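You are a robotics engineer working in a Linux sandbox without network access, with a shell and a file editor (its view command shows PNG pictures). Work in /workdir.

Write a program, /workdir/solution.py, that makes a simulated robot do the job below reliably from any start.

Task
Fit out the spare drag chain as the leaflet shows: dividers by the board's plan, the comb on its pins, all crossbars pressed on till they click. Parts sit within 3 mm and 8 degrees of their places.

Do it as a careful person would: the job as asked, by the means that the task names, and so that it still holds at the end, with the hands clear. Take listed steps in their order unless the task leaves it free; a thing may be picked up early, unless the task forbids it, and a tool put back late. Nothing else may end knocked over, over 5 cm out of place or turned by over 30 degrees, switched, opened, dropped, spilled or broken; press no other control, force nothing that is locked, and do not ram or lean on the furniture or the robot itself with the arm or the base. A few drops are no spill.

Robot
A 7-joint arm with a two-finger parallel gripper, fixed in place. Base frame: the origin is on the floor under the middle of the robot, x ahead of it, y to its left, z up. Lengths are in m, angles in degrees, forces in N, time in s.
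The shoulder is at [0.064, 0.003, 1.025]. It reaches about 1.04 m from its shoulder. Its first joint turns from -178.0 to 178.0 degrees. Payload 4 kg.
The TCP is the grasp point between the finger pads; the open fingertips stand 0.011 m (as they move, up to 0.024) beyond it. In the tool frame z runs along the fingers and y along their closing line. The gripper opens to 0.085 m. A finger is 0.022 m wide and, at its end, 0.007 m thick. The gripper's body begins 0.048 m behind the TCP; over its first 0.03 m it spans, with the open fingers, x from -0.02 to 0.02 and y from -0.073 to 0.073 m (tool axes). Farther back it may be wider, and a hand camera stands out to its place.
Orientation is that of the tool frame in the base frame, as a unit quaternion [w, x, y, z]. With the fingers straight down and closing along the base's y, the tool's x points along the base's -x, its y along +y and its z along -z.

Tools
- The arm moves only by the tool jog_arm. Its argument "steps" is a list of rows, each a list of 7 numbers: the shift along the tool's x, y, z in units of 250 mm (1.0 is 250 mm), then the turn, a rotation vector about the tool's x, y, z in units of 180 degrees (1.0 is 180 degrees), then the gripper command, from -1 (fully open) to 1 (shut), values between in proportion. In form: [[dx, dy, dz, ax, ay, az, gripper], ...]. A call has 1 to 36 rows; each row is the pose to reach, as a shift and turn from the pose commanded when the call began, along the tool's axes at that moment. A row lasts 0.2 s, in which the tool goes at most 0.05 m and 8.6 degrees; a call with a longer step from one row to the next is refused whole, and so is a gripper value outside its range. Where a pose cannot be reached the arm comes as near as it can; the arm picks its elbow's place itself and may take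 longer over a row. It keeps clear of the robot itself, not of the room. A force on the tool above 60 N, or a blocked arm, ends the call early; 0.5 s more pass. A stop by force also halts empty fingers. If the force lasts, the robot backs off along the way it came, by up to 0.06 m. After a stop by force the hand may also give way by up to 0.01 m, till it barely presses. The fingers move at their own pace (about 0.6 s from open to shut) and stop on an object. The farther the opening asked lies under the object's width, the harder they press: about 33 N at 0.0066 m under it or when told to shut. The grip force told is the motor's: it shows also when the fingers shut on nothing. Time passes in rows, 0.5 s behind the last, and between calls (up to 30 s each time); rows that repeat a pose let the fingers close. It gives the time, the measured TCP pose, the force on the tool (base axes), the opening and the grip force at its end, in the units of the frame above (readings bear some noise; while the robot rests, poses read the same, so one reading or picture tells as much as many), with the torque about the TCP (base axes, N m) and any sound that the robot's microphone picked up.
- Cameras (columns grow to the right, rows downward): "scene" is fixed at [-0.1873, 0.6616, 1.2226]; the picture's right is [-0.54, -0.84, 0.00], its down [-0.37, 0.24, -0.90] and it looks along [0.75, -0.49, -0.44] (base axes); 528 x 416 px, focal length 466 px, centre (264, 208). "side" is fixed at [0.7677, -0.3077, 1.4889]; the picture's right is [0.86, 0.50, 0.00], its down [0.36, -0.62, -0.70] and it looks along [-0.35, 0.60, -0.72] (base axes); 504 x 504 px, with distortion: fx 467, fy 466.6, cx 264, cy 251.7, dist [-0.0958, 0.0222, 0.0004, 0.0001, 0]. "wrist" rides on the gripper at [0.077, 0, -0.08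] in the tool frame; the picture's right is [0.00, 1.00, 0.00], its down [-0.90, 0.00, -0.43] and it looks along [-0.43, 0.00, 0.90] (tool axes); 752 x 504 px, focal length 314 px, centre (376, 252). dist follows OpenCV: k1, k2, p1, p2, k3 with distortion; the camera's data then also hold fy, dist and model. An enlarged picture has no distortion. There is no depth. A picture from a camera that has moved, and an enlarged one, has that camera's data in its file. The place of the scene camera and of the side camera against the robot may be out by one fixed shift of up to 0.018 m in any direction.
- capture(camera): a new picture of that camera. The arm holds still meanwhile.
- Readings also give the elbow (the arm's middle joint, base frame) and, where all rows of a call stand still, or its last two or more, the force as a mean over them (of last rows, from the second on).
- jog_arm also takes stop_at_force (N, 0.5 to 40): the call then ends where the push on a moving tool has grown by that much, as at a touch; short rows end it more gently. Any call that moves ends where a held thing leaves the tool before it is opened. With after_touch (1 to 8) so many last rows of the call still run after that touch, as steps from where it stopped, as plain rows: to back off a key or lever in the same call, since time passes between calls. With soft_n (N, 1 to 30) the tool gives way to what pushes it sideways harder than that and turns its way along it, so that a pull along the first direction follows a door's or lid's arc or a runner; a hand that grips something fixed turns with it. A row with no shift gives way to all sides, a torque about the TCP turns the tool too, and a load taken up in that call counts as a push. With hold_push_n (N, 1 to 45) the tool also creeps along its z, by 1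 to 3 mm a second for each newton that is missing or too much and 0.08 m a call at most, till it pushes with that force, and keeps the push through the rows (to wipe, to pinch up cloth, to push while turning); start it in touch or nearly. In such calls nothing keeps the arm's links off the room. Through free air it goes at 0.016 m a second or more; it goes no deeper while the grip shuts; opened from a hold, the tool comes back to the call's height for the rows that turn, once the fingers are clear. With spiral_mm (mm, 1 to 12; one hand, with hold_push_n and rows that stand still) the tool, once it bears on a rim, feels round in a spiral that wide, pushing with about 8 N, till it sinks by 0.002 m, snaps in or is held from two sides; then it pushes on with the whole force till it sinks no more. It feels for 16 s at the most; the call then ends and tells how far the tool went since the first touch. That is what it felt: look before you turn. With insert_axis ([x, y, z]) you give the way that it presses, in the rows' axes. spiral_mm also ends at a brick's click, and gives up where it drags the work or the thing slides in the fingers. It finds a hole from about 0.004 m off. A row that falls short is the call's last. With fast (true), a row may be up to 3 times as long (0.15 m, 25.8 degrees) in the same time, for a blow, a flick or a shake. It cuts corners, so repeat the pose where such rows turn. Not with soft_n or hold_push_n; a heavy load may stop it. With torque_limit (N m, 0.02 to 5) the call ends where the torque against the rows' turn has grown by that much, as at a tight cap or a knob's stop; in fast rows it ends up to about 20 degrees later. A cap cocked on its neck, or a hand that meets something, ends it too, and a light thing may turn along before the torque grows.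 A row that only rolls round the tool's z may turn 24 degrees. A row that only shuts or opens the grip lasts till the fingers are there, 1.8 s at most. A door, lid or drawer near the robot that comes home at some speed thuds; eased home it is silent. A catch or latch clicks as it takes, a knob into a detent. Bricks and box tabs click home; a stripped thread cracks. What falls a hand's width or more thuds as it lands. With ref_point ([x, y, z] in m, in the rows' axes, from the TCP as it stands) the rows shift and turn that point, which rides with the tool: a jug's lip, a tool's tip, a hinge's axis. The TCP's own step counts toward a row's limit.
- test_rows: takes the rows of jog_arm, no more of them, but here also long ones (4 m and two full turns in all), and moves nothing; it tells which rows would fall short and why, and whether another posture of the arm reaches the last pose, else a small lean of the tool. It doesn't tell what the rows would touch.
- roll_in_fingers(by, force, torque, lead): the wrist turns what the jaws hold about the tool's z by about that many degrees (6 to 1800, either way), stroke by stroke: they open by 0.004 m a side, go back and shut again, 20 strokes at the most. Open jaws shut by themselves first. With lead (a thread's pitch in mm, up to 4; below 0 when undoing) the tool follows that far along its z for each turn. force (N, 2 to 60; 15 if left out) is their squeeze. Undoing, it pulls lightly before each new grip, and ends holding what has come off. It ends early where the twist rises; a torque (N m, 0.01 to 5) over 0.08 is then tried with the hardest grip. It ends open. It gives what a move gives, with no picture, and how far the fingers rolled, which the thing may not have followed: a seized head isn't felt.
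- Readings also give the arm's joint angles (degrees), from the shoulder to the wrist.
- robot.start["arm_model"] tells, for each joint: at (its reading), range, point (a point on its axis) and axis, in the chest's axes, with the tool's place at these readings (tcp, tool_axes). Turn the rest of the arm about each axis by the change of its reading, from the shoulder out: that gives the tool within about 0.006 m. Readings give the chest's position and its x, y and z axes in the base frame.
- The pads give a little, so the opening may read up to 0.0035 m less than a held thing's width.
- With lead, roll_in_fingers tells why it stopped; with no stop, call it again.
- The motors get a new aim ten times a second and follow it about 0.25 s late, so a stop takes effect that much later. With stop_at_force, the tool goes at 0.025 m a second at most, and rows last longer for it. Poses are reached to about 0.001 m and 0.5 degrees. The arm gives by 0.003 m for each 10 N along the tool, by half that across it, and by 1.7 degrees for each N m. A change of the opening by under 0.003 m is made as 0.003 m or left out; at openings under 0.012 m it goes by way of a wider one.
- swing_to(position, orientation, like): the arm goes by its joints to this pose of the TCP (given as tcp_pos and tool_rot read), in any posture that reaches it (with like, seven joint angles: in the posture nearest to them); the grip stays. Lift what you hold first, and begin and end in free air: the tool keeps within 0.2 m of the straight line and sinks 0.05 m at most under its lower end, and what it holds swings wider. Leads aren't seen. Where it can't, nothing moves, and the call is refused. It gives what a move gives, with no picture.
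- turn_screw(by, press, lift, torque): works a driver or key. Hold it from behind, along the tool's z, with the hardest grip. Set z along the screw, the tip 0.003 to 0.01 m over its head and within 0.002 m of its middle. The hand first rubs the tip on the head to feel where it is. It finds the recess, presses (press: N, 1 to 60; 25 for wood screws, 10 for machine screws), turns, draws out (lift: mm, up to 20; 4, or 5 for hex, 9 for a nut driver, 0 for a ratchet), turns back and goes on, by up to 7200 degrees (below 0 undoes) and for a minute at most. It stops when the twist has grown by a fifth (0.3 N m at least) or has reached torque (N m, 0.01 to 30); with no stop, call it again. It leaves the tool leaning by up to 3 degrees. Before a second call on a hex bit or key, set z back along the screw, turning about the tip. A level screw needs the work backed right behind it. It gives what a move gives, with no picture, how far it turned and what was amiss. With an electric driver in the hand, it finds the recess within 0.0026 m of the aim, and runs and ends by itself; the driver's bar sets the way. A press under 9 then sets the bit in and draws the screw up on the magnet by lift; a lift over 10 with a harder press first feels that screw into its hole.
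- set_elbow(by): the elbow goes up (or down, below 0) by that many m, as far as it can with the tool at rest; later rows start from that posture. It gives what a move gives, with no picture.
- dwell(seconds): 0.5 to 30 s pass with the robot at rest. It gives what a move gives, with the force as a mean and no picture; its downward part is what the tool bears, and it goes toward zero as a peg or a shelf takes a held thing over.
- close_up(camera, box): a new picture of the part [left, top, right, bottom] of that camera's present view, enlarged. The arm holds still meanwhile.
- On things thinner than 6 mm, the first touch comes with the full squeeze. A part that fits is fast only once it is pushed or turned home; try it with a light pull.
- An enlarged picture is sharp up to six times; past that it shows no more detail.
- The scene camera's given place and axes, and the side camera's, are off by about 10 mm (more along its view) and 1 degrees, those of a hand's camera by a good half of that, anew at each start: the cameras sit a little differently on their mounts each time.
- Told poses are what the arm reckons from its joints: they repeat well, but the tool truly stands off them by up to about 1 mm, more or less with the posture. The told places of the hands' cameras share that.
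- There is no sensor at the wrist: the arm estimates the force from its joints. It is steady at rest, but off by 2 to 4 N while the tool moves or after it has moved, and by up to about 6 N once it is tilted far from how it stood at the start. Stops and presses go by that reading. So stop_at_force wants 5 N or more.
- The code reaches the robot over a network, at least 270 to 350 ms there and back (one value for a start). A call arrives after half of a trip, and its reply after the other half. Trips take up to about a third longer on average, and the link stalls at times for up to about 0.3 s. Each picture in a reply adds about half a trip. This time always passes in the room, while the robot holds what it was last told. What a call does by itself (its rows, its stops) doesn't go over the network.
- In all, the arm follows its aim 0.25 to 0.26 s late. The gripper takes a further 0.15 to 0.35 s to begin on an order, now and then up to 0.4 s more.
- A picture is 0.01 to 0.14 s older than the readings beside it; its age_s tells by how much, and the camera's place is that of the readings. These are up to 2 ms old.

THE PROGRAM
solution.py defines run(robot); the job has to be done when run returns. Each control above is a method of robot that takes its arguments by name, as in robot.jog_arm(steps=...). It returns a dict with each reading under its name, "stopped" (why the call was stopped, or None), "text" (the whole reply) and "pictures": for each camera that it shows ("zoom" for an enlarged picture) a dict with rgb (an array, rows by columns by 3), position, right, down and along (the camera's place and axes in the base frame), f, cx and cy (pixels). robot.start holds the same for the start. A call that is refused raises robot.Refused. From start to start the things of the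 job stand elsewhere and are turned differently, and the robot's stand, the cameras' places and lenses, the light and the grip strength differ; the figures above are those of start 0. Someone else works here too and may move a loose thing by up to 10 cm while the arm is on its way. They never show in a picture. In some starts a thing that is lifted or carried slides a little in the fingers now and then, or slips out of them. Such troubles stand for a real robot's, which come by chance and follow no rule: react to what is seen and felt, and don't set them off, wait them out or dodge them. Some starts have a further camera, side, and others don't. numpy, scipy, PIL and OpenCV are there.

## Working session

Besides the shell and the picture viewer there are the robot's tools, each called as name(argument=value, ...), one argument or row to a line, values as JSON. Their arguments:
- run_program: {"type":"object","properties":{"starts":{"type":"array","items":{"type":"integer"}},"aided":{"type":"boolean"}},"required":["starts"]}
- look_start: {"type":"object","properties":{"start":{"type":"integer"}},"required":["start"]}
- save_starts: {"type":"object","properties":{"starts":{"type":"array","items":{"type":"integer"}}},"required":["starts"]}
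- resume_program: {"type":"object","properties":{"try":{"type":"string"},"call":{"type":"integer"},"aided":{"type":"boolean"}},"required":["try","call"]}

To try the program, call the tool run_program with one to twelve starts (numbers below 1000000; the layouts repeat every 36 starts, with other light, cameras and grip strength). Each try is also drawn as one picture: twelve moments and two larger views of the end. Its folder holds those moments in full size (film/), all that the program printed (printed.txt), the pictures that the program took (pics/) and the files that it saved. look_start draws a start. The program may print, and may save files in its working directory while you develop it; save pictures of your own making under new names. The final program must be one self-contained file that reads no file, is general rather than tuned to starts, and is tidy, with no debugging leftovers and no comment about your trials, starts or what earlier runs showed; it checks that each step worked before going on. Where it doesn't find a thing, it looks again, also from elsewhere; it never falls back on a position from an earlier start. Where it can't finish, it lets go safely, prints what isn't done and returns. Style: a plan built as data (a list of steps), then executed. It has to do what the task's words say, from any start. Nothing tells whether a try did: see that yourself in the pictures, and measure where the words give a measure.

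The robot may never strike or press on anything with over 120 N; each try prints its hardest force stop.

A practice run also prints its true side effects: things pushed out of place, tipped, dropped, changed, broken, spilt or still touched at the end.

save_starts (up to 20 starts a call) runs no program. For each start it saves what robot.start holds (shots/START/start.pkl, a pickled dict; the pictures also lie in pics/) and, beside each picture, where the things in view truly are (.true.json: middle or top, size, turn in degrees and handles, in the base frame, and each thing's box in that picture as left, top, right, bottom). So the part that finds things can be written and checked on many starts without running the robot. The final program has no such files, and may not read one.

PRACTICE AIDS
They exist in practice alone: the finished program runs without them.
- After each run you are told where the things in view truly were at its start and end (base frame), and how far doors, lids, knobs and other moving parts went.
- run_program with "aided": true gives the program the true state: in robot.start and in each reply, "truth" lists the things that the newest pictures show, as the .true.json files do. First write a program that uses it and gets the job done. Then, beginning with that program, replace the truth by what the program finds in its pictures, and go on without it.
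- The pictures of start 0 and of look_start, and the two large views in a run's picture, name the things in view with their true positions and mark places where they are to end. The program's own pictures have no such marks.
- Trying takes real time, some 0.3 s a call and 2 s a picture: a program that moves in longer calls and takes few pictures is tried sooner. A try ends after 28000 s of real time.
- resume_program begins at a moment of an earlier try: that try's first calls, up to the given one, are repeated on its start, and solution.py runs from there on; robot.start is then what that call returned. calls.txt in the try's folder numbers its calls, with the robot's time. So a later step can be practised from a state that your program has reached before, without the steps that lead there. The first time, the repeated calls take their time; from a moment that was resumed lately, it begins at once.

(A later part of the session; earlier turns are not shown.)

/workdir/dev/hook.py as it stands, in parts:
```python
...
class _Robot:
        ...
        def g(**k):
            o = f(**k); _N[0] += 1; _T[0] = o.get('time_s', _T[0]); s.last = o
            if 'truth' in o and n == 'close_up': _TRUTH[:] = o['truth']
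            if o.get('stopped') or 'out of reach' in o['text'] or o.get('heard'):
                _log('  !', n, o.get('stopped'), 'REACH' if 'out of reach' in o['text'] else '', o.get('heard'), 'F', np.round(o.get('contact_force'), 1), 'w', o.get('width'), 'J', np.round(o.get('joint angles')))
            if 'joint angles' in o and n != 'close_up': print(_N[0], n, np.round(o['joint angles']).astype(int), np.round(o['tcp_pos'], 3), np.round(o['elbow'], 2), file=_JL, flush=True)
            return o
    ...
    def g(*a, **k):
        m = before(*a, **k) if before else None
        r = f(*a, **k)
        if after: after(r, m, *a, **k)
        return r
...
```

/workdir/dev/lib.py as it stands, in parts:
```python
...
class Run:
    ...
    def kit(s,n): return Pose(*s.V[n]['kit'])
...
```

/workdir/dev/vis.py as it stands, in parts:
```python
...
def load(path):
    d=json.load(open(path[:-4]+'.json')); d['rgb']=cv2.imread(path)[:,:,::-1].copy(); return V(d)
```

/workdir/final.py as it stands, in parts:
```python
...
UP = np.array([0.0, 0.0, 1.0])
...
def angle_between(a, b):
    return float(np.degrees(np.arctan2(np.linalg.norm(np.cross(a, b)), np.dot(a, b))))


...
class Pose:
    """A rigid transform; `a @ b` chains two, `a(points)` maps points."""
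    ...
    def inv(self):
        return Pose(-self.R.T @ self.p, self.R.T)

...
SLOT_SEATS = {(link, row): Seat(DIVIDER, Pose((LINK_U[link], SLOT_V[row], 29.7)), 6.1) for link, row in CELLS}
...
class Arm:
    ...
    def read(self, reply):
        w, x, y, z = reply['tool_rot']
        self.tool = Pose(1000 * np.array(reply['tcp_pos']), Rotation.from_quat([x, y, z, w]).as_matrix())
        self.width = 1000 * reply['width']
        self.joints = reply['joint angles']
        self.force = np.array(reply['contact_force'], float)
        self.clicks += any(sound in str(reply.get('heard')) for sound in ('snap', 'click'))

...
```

```bash
cd /workdir && cat dev/t14.py dev/show.py dev/lib.py; python3 dev/t14.py 022 | head -120
```

```text
exec(open('dev/lib.py').read())
rows={}
for d in sorted(sum((glob.glob(f'runs/{a}_start*') for a in sys.argv[1:]),[])):
    V,C=pickle.load(open(d+'/dev.pkl','rb')); V={v['n']:v for v in V}; prev=None
    H={}
    for c in C:
        if c['by']=='measure_hold': H.setdefault(c['views'][0],[]).append(c)
    for n,cs in H.items():
        v=V[n]; tool=Pose(*v['tool']); g=Pose(*cs[0]['guess'])
        T=[t for t in v['truth'] if cs[0]['kind'] in t['name']]
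        if not T: continue
        t=min(T,key=lambda t:np.linalg.norm(1000*np.array(t['centre'])-g.p)); tp=1000*np.array(t['centre'])
        rows.setdefault(cs[0]['kind'],[]).append((d[5:],n,(tp-g.p)@tool.R,[(Pose(*c['pose']).p-g.p)@tool.R for c in cs],[c['merit'] for c in cs],t['tilt']))
for k,r in rows.items():
    e=np.array([x[2] for x in r]); print(k,len(r),'true-guess (tool axes)',np.median(e,0),e.std(0))
    for i in range(len(r[0][3])):
        f=np.array([x[2]-x[3][i] for x in r]); print('   true-fit',i,np.median(f,0),f.std(0))
    for x in r:
        if np.linalg.norm(x[2]-np.median(e,0))>2.2 or np.linalg.norm(x[2]-x[3][-1])>3.5: print('   ',x[0],x[1],x[2].round(1),[a.round(1) for a in x[3]],np.round(x[4],2),x[5])
exec(open('dev/lib.py').read())
R=Run(sys.argv[1]); cols=int(sys.argv[2]); sc=float(sys.argv[3]); ims=[]
for n in map(int,sys.argv[4:]):
    v=R.view(n); im=v.rgb.copy()
    cs=[c for c in R.C if n in c['views']]
    if cs and not os.environ.get('RAW'):
        c=max(cs,key=lambda c:c['merit']); kind,g,vs,S=R.call(c); pose=Pose(*c['pose'])
        pts,nn,e,f=match_outline(kind,pose,v,S,1.0)
        for p,ok in zip(v.project(pose(pts)),f): cv2.circle(im,(int(round(p[0])),int(round(p[1]))),1 if sc>0.7 else 2,(0,255,0) if ok else (255,0,0),-1)
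    if os.environ.get('CROP'): im=im[:,126:626]
    im=cv2.resize(im,None,fx=sc,fy=sc,interpolation=cv2.INTER_AREA).clip(0,255).astype(np.uint8); cv2.putText(im,str(n),(3,14),0,0.5,(255,0,0),1); ims.append(im)
save('m',tile(ims,cols))
import glob,time,pickle,json,os,sys
exec(''.join(open(f).read() for f in sorted(glob.glob('src/[a-z]_*.py'))))
def things(i):
    T={}
    for f in glob.glob(f'shots/{i%36}/pics/*.true.json'):
        for t in json.load(open(f))['things']: T[(t['name'],tuple(t['centre']))]=t
    return list(T.values())
def true_kit(i):
    d=[t for t in things(i) if 'divider' in t['name']]
    R=turn('z',d[0]['yaw']); p=np.mean([t['centre'] for t in d],0)*1000-R@vec(-240,5,15)
    return Pose(p,R)
LOGS={int(f.split('start')[1].split('/')[0]):f for f in sorted(glob.glob('runs/01[12]_start*/log.pkl'))}
def loadlog(i):
    L=pickle.load(open(LOGS[i],'rb')); return L,Pose(*L['kit']),Pose(*L['mount'])
def save(name,im): cv2.imwrite('pics/'+name+'.png',np.clip(im,0,255).astype(np.uint8)[:,:,::-1])
def tile(ims,cols):
    h=max(i.shape[0] for i in ims); w=max(i.shape[1] for i in ims)
    M=np.zeros((h*((len(ims)+cols-1)//cols),w*cols,3),np.float32)
    for k,i in enumerate(ims): M[k//cols*h:k//cols*h+i.shape[0],k%cols*w:k%cols*w+i.shape[1]]=i
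    return M
def pic(path,mount=Pose()):
    d=json.load(open(path[:-4]+'.json')); d['rgb']=cv2.imread(path)[:,:,::-1].copy(); return View(d,mount)
np.set_printoptions(suppress=True,linewidth=200,precision=2)
def recal(i):
    f=f'dev/cache{i}.pkl'
    L,kit,mount=loadlog(i)
    if not os.path.exists(f):
        vs=[View(L[t],mount) for t in ['cal0','cal1','cal2','cal3','survey','barsA','combA','combB']]
        k2,m2,sh=fit_labels(vs,[kit]*len(vs),Pose(),True); pickle.dump((k2.p,k2.R,m2.p,m2.R),open(f,'wb'))
    a,b,c,d=pickle.load(open(f,'rb')); return L,Pose(a,b),Pose(c,d)
def overlay(kind,pose,v,solids,r=50,size=320):
    c=v.project(pose.p); s=r/v.scale(pose.p); k=size/2/s
    im=cv2.warpAffine(v.rgb,np.array([[k,0,size/2-c[0]*k],[0,k,size/2-c[1]*k]]),(size,size),flags=cv2.INTER_CUBIC)
    pts,n,e,f=match_outline(kind,pose,v,solids,1.0)
    for p,ok in zip(v.project(pose(pts)),f):
        q=(p-c)*k+size/2; cv2.circle(im,(int(round(q[0])),int(round(q[1]))),1,(0,255,0) if ok else (255,0,0),-1)
    return im
def desc(kit,pose):
    q=kit.inv()@pose; return f"{q.p.round(1)} yaw {azimuth(q.R[:,0]):.1f} tilt {angle_between(q.R[:,2],UP):.1f}"
KINDS=(DIVIDER,COMB,CROSSBAR); KIND={k.name:k for k in KINDS}
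class Run:
    def __init__(s,name):
        s.dir=f'runs/{name}' if os.path.isdir(f'runs/{name}') else glob.glob(f'runs/{name}*')[0]; s.V,s.C=pickle.load(open(s.dir+'/dev.pkl','rb')); s.F=dict(zip([v['n'] for v in s.V],sorted(glob.glob(s.dir+'/pics/*_zoom.json'),key=lambda f:int(f.split('/')[-1].split('_')[0])))); s.V={v['n']:v for v in s.V}
        ns=list(s.V)[5:8]; s.gains=white_balance([s.view(n) for n in ns],s.kit(list(s.V)[9]))
    def view(s,n):
        d=s.V[n]; f=s.F[n][:-5]; p=json.load(open(f+'.json')); p['rgb']=cv2.imread(f+'.png')[:,:,::-1].copy()
        w=max(d['width'],0); v=View(p,Pose(*d['mount']),fingers(w,w).at(Pose(*d['tool']))); v.n=n; v.gains=getattr(s,'gains',1.0); return v
    def kit(s,n): return Pose(*s.V[n]['kit'])
    def call(s,c): return KIND[c['kind']],Pose(*c['guess']),[s.view(n) for n in c['views']],Clutter(Solids((Pose(*p),h) for p,h in c['solids']),Solids((Pose(*p),h) for p,h in c.get('twins',[])))
divider 78 true-guess (tool axes) [-0.7   0.23  0.79] [1.27 0.54 2.3 ]
   true-fit 0 [-0.52  0.26  0.75] [1.27 0.54 2.22]
   true-fit 1 [-0.65  0.33  1.34] [1.35 0.6  2.35]
    022_start10 36 [-1.4 -0.   6.7] [array([ 0.5, -0.2,  0. ]), array([ 1.3, -0.5,  2.3])] [0.44 0.59] 0
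    022_start10 42 [-2.7  0.3  5.1] [array([ 0.2, -0.1,  0.1]), array([ 0.1, -0.3,  0.3])] [0.57 0.61] 4
    022_start10 46 [-2.6  1.   4.5] [array([-0.2,  0. , -0. ]), array([-0.3,  0.1,  0. ])] [0.6  0.61] 4
    022_start10 52 [-2.6  0.9  5.2] [array([-0.2,  0.1,  0.1]), array([-0.2,  0.2,  0.1])] [0.58 0.61] 4
    022_start10 58 [-2.4  0.   4.5] [array([ 0.2, -0.1,  0.1]), array([ 0.1, -0.1,  0.3])] [0.6  0.61] 4
    022_start10 63 [-2.8  1.1  4.7] [array([-0.3, -0. , -0.3]), array([-0.4, -0. , -0.4])] [0.61 0.61] 5
    022_start10 69 [-2.5  0.7  4.4] [array([ 0.2, -0.1,  0.2]), array([ 0.2, -0.2,  0.2])] [0.6  0.62] 5
    022_start10 74 [-3.   0.8  4.5] [array([-0.1, -0. , -0. ]), array([ 0. , -0. , -0.2])] [0.59 0.59] 5
    022_start10 76 [-2.9  0.8  5.6] [array([-0.1,  0.2,  0.1]), array([0.1, 0.4, 1.2])] [0.53 0.64] 5
    022_start10 82 [-2.7  0.   5. ] [array([ 0.2, -0.1,  0.1]), array([-0. , -0.4,  0.1])] [0.52 0.6 ] 6
    022_start10 88 [-2.6  1.   4.7] [array([-0.3,  0. , -0.1]), array([-0.6, -0. , -0.1])] [0.65 0.63] 6
    022_start10 94 [-3.1  0.7  4.8] [array([-0.3,  0.2,  0. ]), array([-0.2,  0.5,  0.4])] [0.59 0.65] 6
    022_start10 100 [-2.3  0.8  4.7] [array([ 0.2, -0.1,  0.2]), array([-0.2, -0.1,  1.2])] [0.69 0.69] 5
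    022_start10 106 [-2.8  0.5  4.3] [array([-0.2, -0.1, -0.1]), array([-0.3, -0.2, -0.1])] [0.65 0.65] 5
    022_start10 112 [-2.2  1.5  3.6] [array([-0.3,  0.2,  0. ]), array([-0.4,  0.2,  0.3])] [0.6  0.61] 6
    022_start10 181 [1.2 0.4 0.7] [array([ 0., -0., -0.]), array([ 3.3, -0.6, -5.2])] [0.65 0.87] 1
    022_start10 183 [-2.7  0.7  6.5] [array([-0.1, -0. ,  0.3]), array([-0. , -0.2,  0.1])] [0.87 0.93] 1
    022_start10 185 [-2.3  1.4  5.3] [array([-0.3,  0.1, -0. ]), array([ 0.5,  0.4, -1.2])] [0.77 0.83] 2
    022_start10 209 [0.3 0.4 1.5] [array([-0.1, -0. ,  0. ]), array([ 1.9, -0.4, -2.4])] [0.69 0.74] 0
    022_start17 61 [ 0.8 -0.  -1.6] [array([-0.6,  0.1, -0.8]), array([ 0.3,  0.5, -1.3])] [0.63 0.75] 1
    022_start17 113 [ 0.5  0.2 -1.7] [array([-0.2, -0. , -0.1]), array([-0.5,  0. ,  0. ])] [0.9  0.94] 0
    022_start17 187 [ 0.5 -0.2  2.6] [array([0.8, 0.1, 0.5]), array([0.3, 0.6, 2. ])] [0.62 0.74] 0
    022_start34 63 [-2.1 -1.7  1. ] [array([-0.2, -0.1, -0.5]), array([-0.9, -0.4, -0.4])] [0.77 0.87] 1
    022_start34 165 [-0.3 -0.8 -1.3] [array([ 0. , -0.1, -0.4]), array([ 1.2, -0.5, -2.4])] [0.63 0.82] 2
    022_start35 67 [-0.7  0.1  1.2] [array([ 0.5, -0.1,  0. ]), array([ 1.1, -0.3, -2.6])] [0.72 0.84] 1
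    022_start35 73 [-1.8 -0.1  3.6] [array([ 0.1, -0.1, -0.3]), array([ 1.7, -0.2, -3. ])] [0.74 0.83] 3
    022_start35 79 [-1.   1.2  3.5] [array([-0.1,  0.1,  0.4]), array([-0.5,  0.2,  0.6])] [0.8  0.82] 3
    022_start35 85 [-1.8  0.7  3.4] [array([-0.4, -0. , -0.2]), array([-0.9,  0.1,  0. ])] [0.82 0.84] 4
    022_start35 91 [-0.9  0.1  3.9] [array([-0. , -0. , -0.1]), array([ 0.6, -0.1, -1.2])] [0.78 0.76] 3
    022_start35 97 [-1.7 -0.4  4.2] [array([-0.1,  0. , -0.2]), array([-0. ,  0.1, -0.8])] [0.81 0.8 ] 3
    022_start35 104 [-1. -0.  4.] [array([-0.5,  0.2,  0. ]), array([-0.3,  0.3,  4.8])] [0.43 0.94] 4
    022_start35 212 [-0.8  0.6  3.9] [array([0.2, 0.2, 0.2]), array([0.5, 0.4, 2.9])] [0.51 0.69] 1
    022_start35 238 [-0.   0.4 -1.3] [array([-0.3, -0.1, -0.3]), array([-0.1, -0.1, -0.6])] [0.96 0.95] 1
    022_start7 182 [ 1.2  0.9 -0.4] [array([0.5, 0. , 0.3]), array([0.3, 0.1, 0.4])] [0.76 0.78] 3
    022_start7 188 [ 0.8  0.7 -1.8] [array([-0.1,  0. , -0.3]), array([ 0.3,  0.1, -0.7])] [0.7 0.7] 2
    022_start7 194 [ 1.8  0.4 -1.4] [array([-0.1,  0.1,  0.1]), array([ 0.2,  0.3, -0.4])] [0.7  0.74] 1
    022_start9 66 [-3.   0.5  3.2] [array([-0.4,  0.2,  0.3]), array([-0.2,  0.5,  0.2])] [0.65 0.72] 2
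    022_start9 72 [-2.1  0.1  2.9] [array([-0.2,  0.1,  0.1]), array([ 0.3,  0.2, -0.7])] [0.69 0.72] 1
    022_start9 78 [-2.1  0.8  1.9] [array([0.2, 0. , 0. ]), array([ 0.8,  0.5, -0.4])] [0.52 0.59] 1
    022_start9 84 [-2.2  0.4  2.4] [array([-0. ,  0.1, -0.1]), array([ 0.4,  0.2, -0.6])] [0.63 0.65] 1
    022_start9 184 [-1.5 -0.2 -1.1] [array([-0.6, -0. , -1.3]), array([ 1.6,  0.1, -3.4])] [0.71 0.91] 1
    022_start9 190 [-2.   0.   3.3] [array([0.2, 0. , 0.2]), array([0.2, 0. , 0.5])] [0.88 0.88] 3
comb 10 true-guess (tool axes) [0.32 0.02 0.04] [0.85 0.5  1.52]
   true-fit 0 [ 0.65 -0.23 -0.33] [0.91 0.5  0.7 ]
   true-fit 1 [ 0.74 -0.24 -0.54] [0.91 0.53 0.5 ]
    022_start35 274 [ 0.3 -0.1  4.7] [array([1. , 0.1, 3.1]), array([0.3, 0.2, 4.7])] [0.73 0.78] 1
crossbar 38 true-guess (tool axes) [ 0.08  0.06 -0.01] [0.79 0.57 0.86]
   true-fit 0 [-0.81 -0.15  0.22] [0.93 0.55 0.81]
   true-fit 1 [-1.36 -0.12  0.7 ] [0.93 0.56 0.97]
    022_start34 324 [-2.1 -1.2  0.6] [array([-0.1, -0.5,  0.1]), array([-0.4, -0.7,  0.6])] [0.79 0.93] 1
    022_start35 512 [-1.5 -0.5  0.2] [array([-0.3, -0. , -1.6]), array([ 1.1, -0.9, -3.3])] [0.85 0.9 ] 26
    022_start7 425 [-0.   0.1 -3. ] [array([-2. ,  0. , -0.1]), array([ 1.7,  0.1, -4.3])] [0.82 0.88] 9
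```

```bash
cd /workdir && sed -n 14,75p runs/022_start10/log.txt | cut -c1-200
```

```text
[34 93s]     picked w 3.8 J [ 58.  71. -38.  37.  32.  76.  55.]
[36 96s]     measure_hold divider [-0.5 -0.2  0. ] [-0.  0.  0.] merit 0.44  |true-est [ 1.3  0.2 -6.8] yaw 0 tilt 0
[36 96s]     measure_hold divider [-1.5 -0.5 -2.2] [-0.2 -3.8 -0.1] merit 0.59  |true-est [ 2.4  0.5 -4.6] yaw 0 tilt 0
[40 103s]   ! jog_arm stopped in row 7: the force on the tool changed by as much as was asked; the commanded pose now lies on the row's line, as far along as the tool got  None F [-0.4  0.8  1.5] w 0.
[40 103s]     push: over aim [-0.3 -0.7  8.1] F [-0.8  0.3  1.5]
[42 105s]     measure_hold divider [-0.2 -0.1 -0.1] [-0.  -0.3  0. ] merit 0.57  |true-est [ 2.1  0.5 -5.4] yaw 0 tilt 4
[42 105s]     measure_hold divider [-0.1 -0.3 -0.2] [-0.2 -0.8 -0.1] merit 0.61  |true-est [ 2.   0.6 -5.2] yaw 0 tilt 4
[44 109s]   ! jog_arm stopped in row 5: the force on the tool changed by as much as was asked; the commanded pose now lies on the row's line, as far along as the tool got  None F [-1.1  0.5  3.2] w 0.
[44 109s]     push: over aim [ 0.4 -0.  13.8] F [-1.1 -0.4  3.2]
[46 110s]     measure_hold divider [ 0.2  0.  -0. ] [-0.  -0.1 -0. ] merit 0.60  |true-est [ 1.7  1.  -4.9] yaw 0 tilt 4
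[46 110s]     measure_hold divider [ 0.3  0.1 -0.1] [-0.1 -0.3 -0.1] merit 0.61  |true-est [ 1.6  0.9 -4.8] yaw 0 tilt 4
[50 117s]   ! jog_arm stopped in row 7: the force on the tool changed by as much as was asked; the commanded pose now lies on the row's line, as far along as the tool got  None F [-0.8  0.4  2.1] w 0.
[50 117s]     push: over aim [-0.7  0.8  8. ] F [-0.8 -0.3  2.1]
[52 119s]     measure_hold divider [ 0.2  0.1 -0.1] [ 0.  -0.2 -0. ] merit 0.58  |true-est [ 1.6  0.8 -5.5] yaw 0 tilt 4
[52 119s]     measure_hold divider [ 0.2  0.2 -0.1] [ 0.1 -0.7 -0.2] merit 0.61  |true-est [ 1.6  0.8 -5.5] yaw 0 tilt 4
[56 125s]   ! jog_arm stopped in row 7: the force on the tool changed by as much as was asked; the commanded pose now lies on the row's line, as far along as the tool got  None F [-1.8  1.5  2.1] w 0.
[56 125s]     push: over aim [-1.8 -0.1  7.7] F [-2.3 -0.2  2.1]
[58 127s]     measure_hold divider [-0.2 -0.1 -0.1] [-0.  -0.1  0. ] merit 0.60  |true-est [ 1.9  0.1 -4.7] yaw 0 tilt 4
[58 127s]     measure_hold divider [-0.1 -0.1 -0.3] [-0.1 -0.2 -0.1] merit 0.61  |true-est [ 1.8  0.2 -4.6] yaw 0 tilt 4
[61 132s]   ! jog_arm stopped in row 6: the force on the tool changed by as much as was asked; the commanded pose now lies on the row's line, as far along as the tool got  None F [-0.7 -0.3  2.3] w 0.
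[61 132s]     push: over aim [ 0.3  0.1 11.4] F [-0.3 -0.7  2.3]
[63 134s]     measure_hold divider [ 0.4 -0.   0.2] [-0.   0.1 -0. ] merit 0.61  |true-est [ 1.7  1.2 -5.3] yaw 0 tilt 5
[63 134s]     measure_hold divider [ 0.4 -0.   0.3] [-0.1  0.3 -0.1] merit 0.61  |true-est [ 1.6  1.2 -5.4] yaw 0 tilt 5
[67 140s]   ! jog_arm stopped in row 5: the force on the tool changed by as much as was asked; the commanded pose now lies on the row's line, as far along as the tool got  None F [-1.4 -0.2  2.8] w 0.
[67 140s]     push: over aim [-0.3 -0.6 13.8] F [-0.8 -1.1  2.8]
[69 141s]     measure_hold divider [-0.3 -0.1 -0.1] [-0.  -0.2  0. ] merit 0.60  |true-est [ 2.   0.9 -4.7] yaw 0 tilt 5
[69 141s]     measure_hold divider [-0.2 -0.2 -0.2] [-0.1 -0.5 -0.1] merit 0.62  |true-est [ 1.9  1.  -4.6] yaw 0 tilt 5
[71 145s]   ! jog_arm stopped in row 4: the force on the tool changed by as much as was asked; the commanded pose now lies on the row's line, as far along as the tool got  None F [-1.4  0.8  1.3] w 0.
[71 145s]     push: over aim [ 0.1 -0.1 13.8] F [-1.6 -0.4  1.3]
[72 146s] TROUBLE the divider does not go into its place
[74 148s]     measure_hold divider [ 0.1 -0.   0. ] [ 0.  -0.2 -0. ] merit 0.59  |true-est [ 2.2  0.9 -5. ] yaw 0 tilt 5
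[74 148s]     measure_hold divider [-0.  -0.   0.2] [ 0.1 -0.6 -0.1] merit 0.59  |true-est [ 2.2  0.9 -5.2] yaw 0 tilt 5
[76 151s]     measure_hold divider [ 0.1  0.2 -0.1] [ 0.   0.1 -0. ] merit 0.53  |true-est [ 1.9  0.7 -5.9] yaw 0 tilt 5
[76 151s]     measure_hold divider [-0.3  0.4 -1.2] [-0.  -0.1 -0.1] merit 0.64  |true-est [ 2.2  0.5 -4.8] yaw 0 tilt 5
[80 158s]   ! jog_arm stopped in row 9: the force on the tool changed by as much as was asked; the commanded pose now lies on the row's line, as far along as the tool got  None F [0.1 0.5 2.2] w 0.003
[80 158s]     push: over aim [-0.3 -0.1  8.4] F [-0.3  0.4  2.2]
[82 160s]     measure_hold divider [-0.2 -0.1 -0. ] [-0.  -0.1  0. ] merit 0.52  |true-est [ 2.   0.2 -5.4] yaw 0 tilt 6
[82 160s]     measure_hold divider [-0.  -0.4 -0.1] [0.  0.6 0.1] merit 0.60  |true-est [ 1.8  0.5 -5.3] yaw 0 tilt 6
[86 166s]   ! jog_arm stopped in row 6: the force on the tool changed by as much as was asked; the commanded pose now lies on the row's line, as far along as the tool got  None F [-0.2 -0.4  1.7] w 0.
[86 166s]     push: over aim [ 0.2 -0.2 15.2] F [ 0.1 -0.4  1.7]
[88 167s]     measure_hold divider [0.3 0.  0. ] [-0.  -0.2 -0. ] merit 0.65  |true-est [ 1.4  1.  -5.1] yaw 0 tilt 6
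[88 167s]     measure_hold divider [ 0.6 -0.  -0. ] [ 0. -0. -0.] merit 0.63  |true-est [ 1.1  1.  -5.1] yaw 0 tilt 6
[92 174s]   ! jog_arm stopped in row 9: the force on the tool changed by as much as was asked; the commanded pose now lies on the row's line, as far along as the tool got  None F [0.  0.4 2.7] w 0.003
[92 174s]     push: over aim [-0.2  0.4  8.1] F [-0.3  0.3  2.7]
[94 175s]     measure_hold divider [ 0.3  0.2 -0.1] [-0.   0.2 -0. ] merit 0.59  |true-est [ 2.   0.5 -5.3] yaw 0 tilt 6
[94 175s]     measure_hold divider [ 0.1  0.5 -0.5] [-0.1 -0.7 -0.3] merit 0.65  |true-est [ 2.1  0.3 -4.9] yaw 0 tilt 6
[98 182s]   ! jog_arm stopped in row 7: the force on the tool changed by as much as was asked; the commanded pose now lies on the row's line, as far along as the tool got  None F [-2.2  2.7  1.8] w 0.
[98 182s]     push: over aim [-1.2 -0.   8. ] F [-3.5  0.4  1.8]
[100 183s]     measure_hold divider [-0.3 -0.1 -0.1] [-0.  0.  0.] merit 0.69  |true-est [ 1.7  0.9 -4.9] yaw 0 tilt 5
[100 183s]     measure_hold divider [-0.  -0.1 -1.2] [-0.1 -0.1  0.2] merit 0.69  |true-est [ 1.4  1.  -3.8] yaw 0 tilt 5
[104 190s]   ! jog_arm stopped in row 8: the force on the tool changed by as much as was asked; the commanded pose now lies on the row's line, as far along as the tool got  None F [-0.8  0.   1.9] w 0
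[104 190s]     push: over aim [ 1.  -0.1  8. ] F [-0.6 -0.6  1.9]
[106 192s]     measure_hold divider [ 0.2 -0.1  0.1] [-0.  -0.2  0. ] merit 0.65  |true-est [ 1.8  0.6 -4.8] yaw 0 tilt 5
[106 192s]     measure_hold divider [ 0.4 -0.2  0. ] [-0.1  0.1 -0. ] merit 0.65  |true-est [ 1.6  0.7 -4.7] yaw 0 tilt 5
[110 198s]   ! jog_arm stopped in row 6: the force on the tool changed by as much as was asked; the commanded pose now lies on the row's line, as far along as the tool got  None F [-0.6  0.8  2.4] w 0
[110 198s]     push: over aim [-0.1 -0.2 15.2] F [-1.   0.1  2.4]
[112 200s]     measure_hold divider [ 0.3  0.2 -0.1] [-0.  -0.1 -0. ] merit 0.60  |true-est [ 1.2  1.3 -3.8] yaw 1 tilt 6
[112 200s]     measure_hold divider [ 0.3  0.2 -0.4] [-0.1 -0.8  0. ] merit 0.61  |true-est [ 1.2  1.2 -3.5] yaw 1 tilt 6
[116 206s]   ! jog_arm stopped in row 6: the force on the tool changed by as much as was asked; the commanded pose now lies on the row's line, as far along as the tool got  None F [-0.2  0.6  2.6] w 0
[116 206s]     push: over aim [ 0.3  0.5 14.8] F [-0.6  0.3  2.6]
[117 208s] TROUBLE the divider does not go into its place
[119 215s]   ! jog_arm stopped in row 8: the force on the tool changed by as much as was asked; the commanded pose now lies on the row's line, as far along as the tool got  None F [-1.  -0.1  1.9] w 0
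```

```bash
cd /workdir && CROP=1 python3 dev/show.py 022_start10 3 0.8 36 181 209 && cp pics/m.png pics/m1.png && CROP=1 python3 dev/show.py 022_start35 3 0.8 61 67 212 && python3 -c "
import cv2,numpy as np
a=cv2.imread('pics/m1.png');b=cv2.imread('pics/m.png');cv2.imwrite('pics/m2.png',np.vstack([a,b]))"
```

```text
(no output)
```

View /workdir/pics/m2.png

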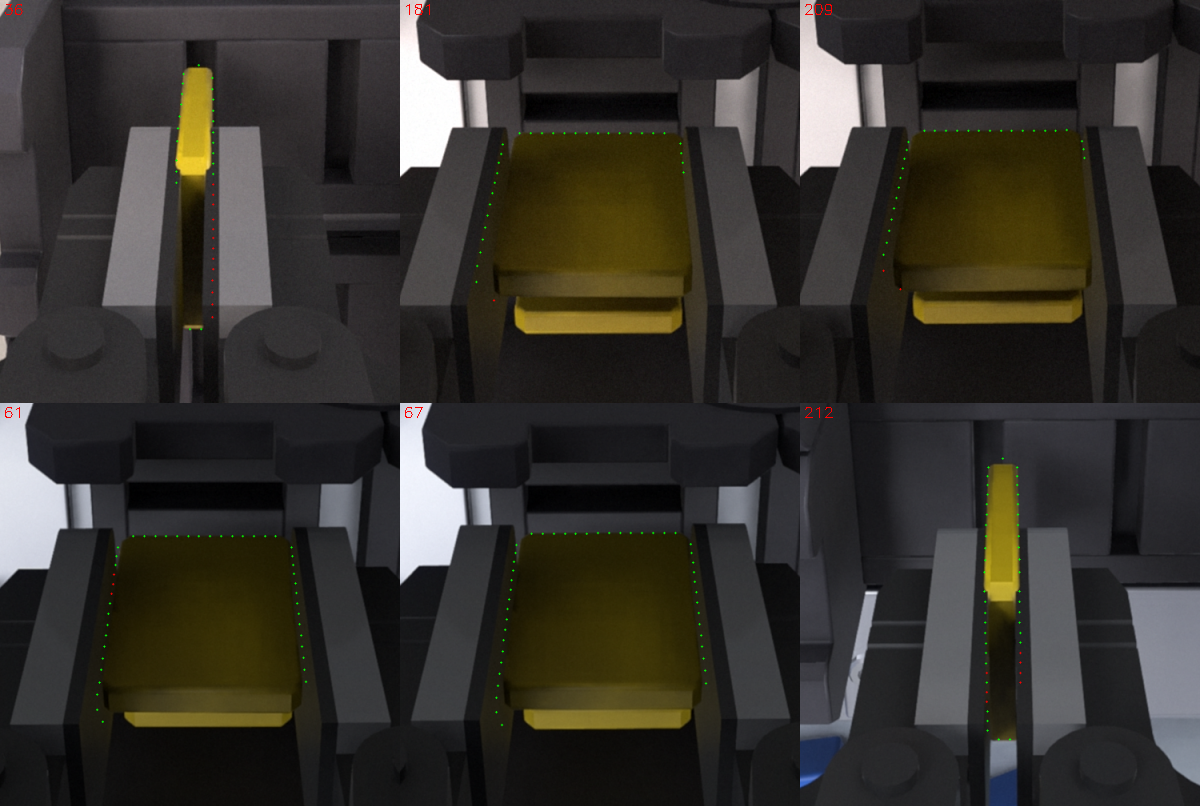

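```bash
cd /workdir && cat > dev/t18.py <<'EOF'
exec(open('dev/lib.py').read())
for d in sorted(sum((glob.glob(f'runs/{a}_start*') for a in sys.argv[1:]),[])):
    V,C=pickle.load(open(d+'/dev.pkl','rb')); VV={v['n']:v for v in V}
    last=None; seen=set()
    for i,c in enumerate(C):
        if c['by']=='pick': last=c
        if c['by']=='measure_hold' and last and c['kind']=='divider':
            n=c['views'][0]; v=VV[n]; kit=Pose(*v['kit']); tool=Pose(*v['tool']); g=Pose(*c['guess'])
            near=lambda T,p: min((t for t in T if 'divider' in t['name']),key=lambda t:np.linalg.norm(1000*np.array(t['centre'])-p),default=None)
            t=near(v['truth'],g.p); q=kit.inv()(g.p)
            seat=min(SLOT_SEATS.values(),key=lambda s:np.linalg.norm((s.pose.p-q)[:2]))
            if np.linalg.norm((seat.pose.p-q)[:2])>6 or not t: last=None; continue
            F=[near(w['truth'],kit(seat.pose.p)) for w in V if w['n']>n]
            F=[f for f in F if f and np.linalg.norm(1000*np.array(f['centre'])-kit(seat.pose.p))<3 and f['tilt']==0]
            if not F: last=None; continue
            f=1000*np.array(F[-1]['centre'])
            e=(1000*np.array(t['centre'])-g.p+kit(seat.pose.p)-f)@kit.R
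            pk=Pose(*last['pose']); tp=near(VV[last['views'][0]]['truth'],pk.p)
            tries=len({x['views'][0] for x in C[i:next((k for k in range(i,len(C)) if C[k]['by']!='measure_hold'),len(C))]})
            print(d[5:].ljust(12),n,'edge' if v['width']>15 else 'face','err',e.round(1),'tilt',t['tilt'],'| slot true-est',((f-kit(seat.pose.p))@kit.R).round(1),'pick true-est',((1000*np.array(tp['centre'])-pk.p)@kit.R).round(1),'est tilt',round(angle_between(pk.R[:,2],UP),1),'cam',(tool.R[:,0]@kit.R).round()[:2],'tries',tries)
            last=None
EOF
python3 dev/t18.py 018 019 020 021 022
```

```text
Traceback (most recent call last):
  File "/workdir/dev/t18.py", line 3, in <module>
    V,C=pickle.load(open(d+'/dev.pkl','rb')); VV={v['n']:v for v in V}
                    ~~~~^^^^^^^^^^^^^^^^^^^
FileNotFoundError: [Errno 2] No such file or directory: 'runs/018_start9/dev.pkl'
```

```bash
cd /workdir && ls runs/*/dev.pkl; python3 dev/t18.py 017 020 021 022
```

```text
runs/013_start0/dev.pkl
runs/014_start1/dev.pkl
runs/014_start13/dev.pkl
runs/014_start14/dev.pkl
runs/014_start2/dev.pkl
runs/014_start23/dev.pkl
runs/014_start3/dev.pkl
runs/014_start5/dev.pkl
runs/014_start6/dev.pkl
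runs/016_start1/dev.pkl
runs/017_start13/dev.pkl
runs/017_start2/dev.pkl
runs/017_start28/dev.pkl
runs/017_start35/dev.pkl
runs/017_start7/dev.pkl
runs/017_start9/dev.pkl
runs/019_start9/dev.pkl
runs/021_start7/dev.pkl
runs/022_start10/dev.pkl
runs/022_start17/dev.pkl
runs/022_start34/dev.pkl
runs/022_start35/dev.pkl
runs/022_start7/dev.pkl
runs/022_start9/dev.pkl
017_start13  40 face err [ 0.6 -1.3  1.6] tilt 1 | slot true-est [-0.7  1.4 -0.6] pick true-est [ 0.3  0.4 -0.3] est tilt 1.2 cam [-1. -0.] tries 1
017_start13  64 face err [1.  0.2 1.6] tilt 0 | slot true-est [-0.7  0.6 -0.6] pick true-est [ 0.1  0.6 -0.5] est tilt 0.8 cam [-1. -0.] tries 1
017_start13  90 face err [-0.1 -1.4 -0. ] tilt 1 | slot true-est [ 0.3  1.4 -0.6] pick true-est [-0.   0.6 -0.8] est tilt 1.5 cam [-1. -0.] tries 1
017_start13  116 face err [0.1 0.7 0.9] tilt 1 | slot true-est [-0.2  0.1 -0.6] pick true-est [-0.6 -0.3 -0.1] est tilt 0.8 cam [-1. -0.] tries 1
017_start13  142 face err [-0.7 -0.2  2.2] tilt 1 | slot true-est [-0.5  0.9 -0.6] pick true-est [-0.3  0.6 -0.2] est tilt 0.3 cam [-1. -0.] tries 1
017_start13  168 face err [ 0.7 -1.1  1. ] tilt 1 | slot true-est [-0.5  1.5 -0.6] pick true-est [ 0.1  0.  -1.1] est tilt 1.5 cam [-1.  0.] tries 1
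017_start2   37 face err [ 0.4 -0.6  1.4] tilt 1 | slot true-est [-0.2  0.7 -0.4] pick true-est [-0.2 -0.2 -0.5] est tilt 0.7 cam [-1. -0.] tries 1
017_start2   63 face err [ 0.1 -0.8  0.6] tilt 1 | slot true-est [-0.9  0.7 -0.4] pick true-est [-0.6  0.3 -0.2] est tilt 1.9 cam [-1.  0.] tries 1
017_start2   89 face err [-0.6 -0.7 -0.4] tilt 1 | slot true-est [-0.5  0.7 -0.4] pick true-est [-0.2  0.6 -0.3] est tilt 0.6 cam [-1.  0.] tries 1
017_start2   115 face err [ 0.5 -0.4  0.7] tilt 1 | slot true-est [-1.   0.8 -0.4] pick true-est [-0.1 -0.1 -0.5] est tilt 0.8 cam [-1.  0.] tries 1
017_start2   139 face err [ 0.7 -1.   0.6] tilt 1 | slot true-est [-0.6  0.8 -0.4] pick true-est [-0.8 -0.  -0.2] est tilt 1.9 cam [-1.  0.] tries 1
017_start2   165 face err [ 0.7 -0.9  0. ] tilt 2 | slot true-est [-0.6  1.4 -0.4] pick true-est [-0.4  0.1 -0.1] est tilt 1.0 cam [-1.  0.] tries 1
017_start28  37 face err [-0.7 -0.4 -0.1] tilt 2 | slot true-est [ 1.8  0.4 -0.6] pick true-est [ 1.   0.7 -0.5] est tilt 2.5 cam [-1. -0.] tries 1
017_start28  61 face err [-0.4  1.3  1.1] tilt 3 | slot true-est [ 1.8 -0.4 -0.6] pick true-est [ 0.9 -0.  -0.4] est tilt 1.6 cam [-1.  0.] tries 3
017_start28  99 face err [ 0.1 -0.2  0.9] tilt 2 | slot true-est [ 1.5  0.3 -0.6] pick true-est [ 1.8  0.5 -0.3] est tilt 2.6 cam [-1.  0.] tries 1
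017_start28  125 face err [ 0.4 -0.6  0.4] tilt 2 | slot true-est [ 0.9  0.4 -0.6] pick true-est [ 1.5  0.1 -0.6] est tilt 2.4 cam [-1.  0.] tries 1
017_start28  150 face err [ 1.  -0.4  1.1] tilt 2 | slot true-est [ 1.3  0.4 -0.6] pick true-est [ 1.2  0.2 -1. ] est tilt 2.7 cam [-1.  0.] tries 1
017_start28  174 face err [ 0.4 -0.2  1.2] tilt 2 | slot true-est [ 0.6  0.3 -0.6] pick true-est [ 1.6  0.2 -0.8] est tilt 1.4 cam [-1. -0.] tries 1
017_start35  40 face err [-0.3  0.1  1. ] tilt 0 | slot true-est [-0.2  0.  -1.2] pick true-est [ 0.1 -0.2 -0.6] est tilt 0.4 cam [-1. -0.] tries 1
017_start35  66 face err [ 0.2 -0.2  1.4] tilt 2 | slot true-est [ 0.5 -0.1 -1.2] pick true-est [ 0.6 -0.4 -1.2] est tilt 1.2 cam [-1. -0.] tries 1
017_start35  92 face err [-1.5  0.2  0.3] tilt 0 | slot true-est [ 0.9 -0.1 -1.2] pick true-est [ 0.3 -0.5 -1.1] est tilt 0.8 cam [-1. -0.] tries 1
017_start35  138 face err [-0.2  0.7 -0.2] tilt 1 | slot true-est [-0.3 -0.8 -1.2] pick true-est [ 0.3 -0.7 -1.2] est tilt 0.4 cam [-1.  0.] tries 1
017_start35  163 face err [0.5 0.2 1.1] tilt 1 | slot true-est [-0.6 -0.1 -1.2] pick true-est [ 0.6 -0.4 -1. ] est tilt 1.6 cam [-1. -0.] tries 1
017_start35  189 face err [-0.4  0.6  0.6] tilt 1 | slot true-est [ 0.1 -0.2 -1.2] pick true-est [-0.2 -0.5 -0.9] est tilt 1.1 cam [-1.  0.] tries 1
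017_start9   37 face err [1.1 0.2 0.5] tilt 1 | slot true-est [-0.7  0.1 -0.7] pick true-est [-0.2 -1.5 -0.6] est tilt 0.8 cam [-1. -0.] tries 1
017_start9   63 face err [0.9 0.1 0.6] tilt 2 | slot true-est [-0.7 -0.7 -0.7] pick true-est [ 0.1 -0.6 -0.6] est tilt 1.4 cam [-1.  0.] tries 1
017_start9   88 face err [0.6 0.3 1.6] tilt 0 | slot true-est [-1.   0.  -0.7] pick true-est [ 0.2 -0.7 -0.4] est tilt 0.7 cam [-1. -0.] tries 1
017_start9   114 face err [-0.6 -0.5  0.1] tilt 0 | slot true-est [-0.1  0.1 -0.7] pick true-est [ 0.2 -1.  -0.9] est tilt 0.4 cam [-1.  0.] tries 1
017_start9   140 face err [1.6 0.6 0.1] tilt 1 | slot true-est [-0.4 -0.6 -0.7] pick true-est [ 0.4 -0.3 -0.7] est tilt 0.8 cam [-1.  0.] tries 1
017_start9   164 face err [-0.4  0.7  0.7] tilt 2 | slot true-est [ 0.3 -0.7 -0.7] pick true-est [-0.2 -1.2 -0.2] est tilt 0.8 cam [-1.  0.] tries 1Traceback (most recent call last):
  File "/workdir/dev/t18.py", line 3, in <module>
    V,C=pickle.load(open(d+'/dev.pkl','rb')); VV={v['n']:v for v in V}
                    ~~~~^^^^^^^^^^^^^^^^^^^
FileNotFoundError: [Errno 2] No such file or directory: 'runs/020_start9/dev.pkl'
```

```bash
cd /workdir && python3 dev/t18.py 019 021 022
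```

```text
022_start10  36 face err [ 0.5 -0.5 -5.1] tilt 0 | slot true-est [ 0.3  0.5 -1.8] pick true-est [ 0.3  0.9 -1.1] est tilt 0.4 cam [-1.  0.] tries 15
022_start10  143 face err [-0.1 -0.2  0.9] tilt 0 | slot true-est [ 0.3  0.5 -1.8] pick true-est [ 0.3  0.  -1.6] est tilt 0.4 cam [-1.  0.] tries 1
022_start10  169 edge err [-0.4 -0.1  1.3] tilt 1 | slot true-est [ 1.   0.4 -1.8] pick true-est [ 0.2  1.1 -1.5] est tilt 1.3 cam [0. 1.] tries 5
022_start10  209 edge err [-0.6 -0.1  0.3] tilt 0 | slot true-est [ 1.   0.4 -1.8] pick true-est [ 0.7  0.3 -1.2] est tilt 0.2 cam [-0.  1.] tries 1
022_start10  234 face err [-1.3 -0.3  1.3] tilt 0 | slot true-est [ 0.7  1.1 -1.8] pick true-est [-0.2  0.8 -1.3] est tilt 0.4 cam [-1.  0.] tries 1
022_start10  260 face err [ 0.2 -0.3  0.2] tilt 2 | slot true-est [-0.6  0.5 -1.8] pick true-est [-0.5  0.4 -1.2] est tilt 1.4 cam [-1. -0.] tries 1
022_start10  286 face err [0.2 0.1 0.9] tilt 1 | slot true-est [ 0.5 -0.2 -1.8] pick true-est [ 0.2  1.  -1.5] est tilt 0.8 cam [-1. -0.] tries 1
022_start10  312 edge err [0.2 0.4 1.4] tilt 1 | slot true-est [ 0.5  0.4 -1.8] pick true-est [ 0.2  0.8 -1.2] est tilt 1.0 cam [-0.  1.] tries 1
022_start17  36 face err [ 1.6 -0.4  0.5] tilt 1 | slot true-est [-1.4  0.8  0.4] pick true-est [-0.2  0.7  0.1] est tilt 0.6 cam [-1. -0.] tries 1
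022_start17  61 edge err [0.7 0.1 1.2] tilt 1 | slot true-est [-0.8  0.7  0.4] pick true-est [-0.7  0.6  0.2] est tilt 0.1 cam [-0.  1.] tries 1
022_start17  87 face err [ 0.1 -0.3  0.2] tilt 0 | slot true-est [-0.4  0.9  0.4] pick true-est [-0.   0.1 -0. ] est tilt 0.7 cam [-1.  0.] tries 1
022_start17  113 face err [ 0.3 -0.9  1.3] tilt 0 | slot true-est [-0.9  1.   0.4] pick true-est [-0.4  0.7 -0.3] est tilt 0.4 cam [-1.  0.] tries 1
022_start17  139 face err [ 1.9 -0.8 -0.6] tilt 1 | slot true-est [-1.9  1.1  0.4] pick true-est [-0.1  0.3 -0.6] est tilt 0.5 cam [-1. -0.] tries 5
022_start17  187 edge err [ 1.1 -0.5 -3. ] tilt 0 | slot true-est [-1.2  1.1  0.4] pick true-est [-1.2  0.8 -0.1] est tilt 0.3 cam [0. 1.] tries 1
022_start34  37 face err [ 0.8  1.1 -0.3] tilt 1 | slot true-est [-0.1 -1.2  0.2] pick true-est [ 0.9 -1.2 -1. ] est tilt 1.6 cam [-1.  0.] tries 1
022_start34  63 edge err [-1.5 -1.5 -1.2] tilt 1 | slot true-est [-0.2 -0.6  0.2] pick true-est [-0.3 -1.6 -0.9] est tilt 1.4 cam [-0.  1.] tries 1
022_start34  89 face err [ 0.   1.1 -0.5] tilt 1 | slot true-est [-0.5 -1.1  0.2] pick true-est [ 0.3 -1.2 -1. ] est tilt 1.2 cam [-1.  0.] tries 1
022_start34  113 face err [ 0.5 -0.2 -0.3] tilt 2 | slot true-est [-0.3 -0.2  0.2] pick true-est [ 0.3 -1.8 -0.9] est tilt 1.5 cam [-1. -0.] tries 1
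022_start34  139 face err [ 0.7  0.4 -0.8] tilt 2 | slot true-est [-0.6 -0.7  0.2] pick true-est [ 0.5 -1.3 -0.9] est tilt 1.6 cam [-1.  0.] tries 1
022_start34  165 edge err [-0.1  1.2  1.1] tilt 2 | slot true-est [-0.6 -1.5  0.2] pick true-est [-0.3 -1.7 -0.7] est tilt 1.6 cam [-0.  1.] tries 1
022_start35  36 face err [-0.8 -0.9  0.1] tilt 0 | slot true-est [ 0.4  0.7 -0.8] pick true-est [ 0.2  0.1 -1. ] est tilt 0.7 cam [-1. -0.] tries 1
022_start35  61 edge err [-0.7 -0.8  0.4] tilt 2 | slot true-est [ 0.4 -0.1 -0.8] pick true-est [ 0.6 -0.3 -1. ] est tilt 1.4 cam [-0.  1.] tries 9
022_start35  134 edge err [-0.9 -0.7  1.1] tilt 0 | slot true-est [ 0.4 -0.1 -0.8] pick true-est [ 0.4 -0.6 -0.5] est tilt 0.0 cam [0. 1.] tries 1
022_start35  160 face err [ 0.7  0.7 -1.7] tilt 0 | slot true-est [-0.6 -0.2 -0.8] pick true-est [ 0.2 -0.9 -0.4] est tilt 0.2 cam [-1.  0.] tries 1
022_start35  186 face err [-0.4  0.1  1.1] tilt 1 | slot true-est [ 0.3 -0.1 -0.8] pick true-est [ 0.1  0.3 -0.5] est tilt 1.4 cam [-1.  0.] tries 1
022_start35  212 face err [ 0.1  0.8 -3. ] tilt 1 | slot true-est [ 0.7 -0.2 -0.8] pick true-est [ 0.5 -0.5 -0.8] est tilt 1.2 cam [-1. -0.] tries 1
022_start35  238 edge err [0.4 0.2 2.1] tilt 1 | slot true-est [-0.  -0.3 -0.8] pick true-est [-0.7 -0.5 -0.9] est tilt 1.0 cam [0. 1.] tries 3
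022_start7   37 face err [ 0.1 -1.4  0.4] tilt 1 | slot true-est [ 0.5  1.4 -0.3] pick true-est [ 0.7  1.7 -0.6] est tilt 2.1 cam [-1. -0.] tries 1
022_start7   63 edge err [-0.3  0.1  0.1] tilt 3 | slot true-est [ 0.5  0.6 -0.3] pick true-est [ 0.8  1.6 -0.6] est tilt 2.9 cam [-0.  1.] tries 1
022_start7   106 face err [-0.1 -0.4 -0.2] tilt 2 | slot true-est [ 0.2  1.2 -0.3] pick true-est [ 1.2  1.5 -0.7] est tilt 2.5 cam [-1.  0.] tries 1
022_start7   130 face err [-0.5 -1.2  0.7] tilt 1 | slot true-est [ 1.1  1.2 -0.3] pick true-est [-0.3  1.6 -0.3] est tilt 2.5 cam [-1.  0.] tries 1
022_start7   156 face err [ 0.8 -1.2  1.4] tilt 2 | slot true-est [ 0.   1.1 -0.3] pick true-est [ 1.   1.4 -0.5] est tilt 3.0 cam [-1. -0.] tries 1
022_start7   182 edge err [0.2 0.2 0.7] tilt 3 | slot true-est [ 0.8  1.  -0.3] pick true-est [ 0.5  1.  -0.3] est tilt 2.7 cam [0. 1.] tries 3
022_start9   36 face err [ 1.1 -0.   0.6] tilt 0 | slot true-est [-0.8  0.1 -0.5] pick true-est [-0.2 -1.7 -0.6] est tilt 0.5 cam [-1.  0.] tries 1
022_start9   60 edge err [ 0.4 -0.2  1.4] tilt 1 | slot true-est [-0.8 -0.7 -0.5] pick true-est [-0.  -0.4 -0.4] est tilt 0.7 cam [0. 1.] tries 5
022_start9   109 face err [ 0.1 -0.3  0. ] tilt 1 | slot true-est [-1.2 -0.  -0.5] pick true-est [-0.3 -0.9 -0.1] est tilt 0.5 cam [-1.  0.] tries 1
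022_start9   133 face err [ 0.3 -0.5  1. ] tilt 1 | slot true-est [-0.3  0.1 -0.5] pick true-est [-0.1 -1.6 -0.5] est tilt 1.2 cam [-1. -0.] tries 1
022_start9   158 face err [0.6 0.3 0.6] tilt 0 | slot true-est [-0.6 -0.6 -0.5] pick true-est [-0.  -1.  -0.3] est tilt 1.2 cam [-1. -0.] tries 1
022_start9   184 edge err [ 0.4 -1.5  1.6] tilt 1 | slot true-est [-0.6  0.  -0.5] pick true-est [-0.4 -1.2 -0.6] est tilt 0.7 cam [-0.  1.] tries 2
```

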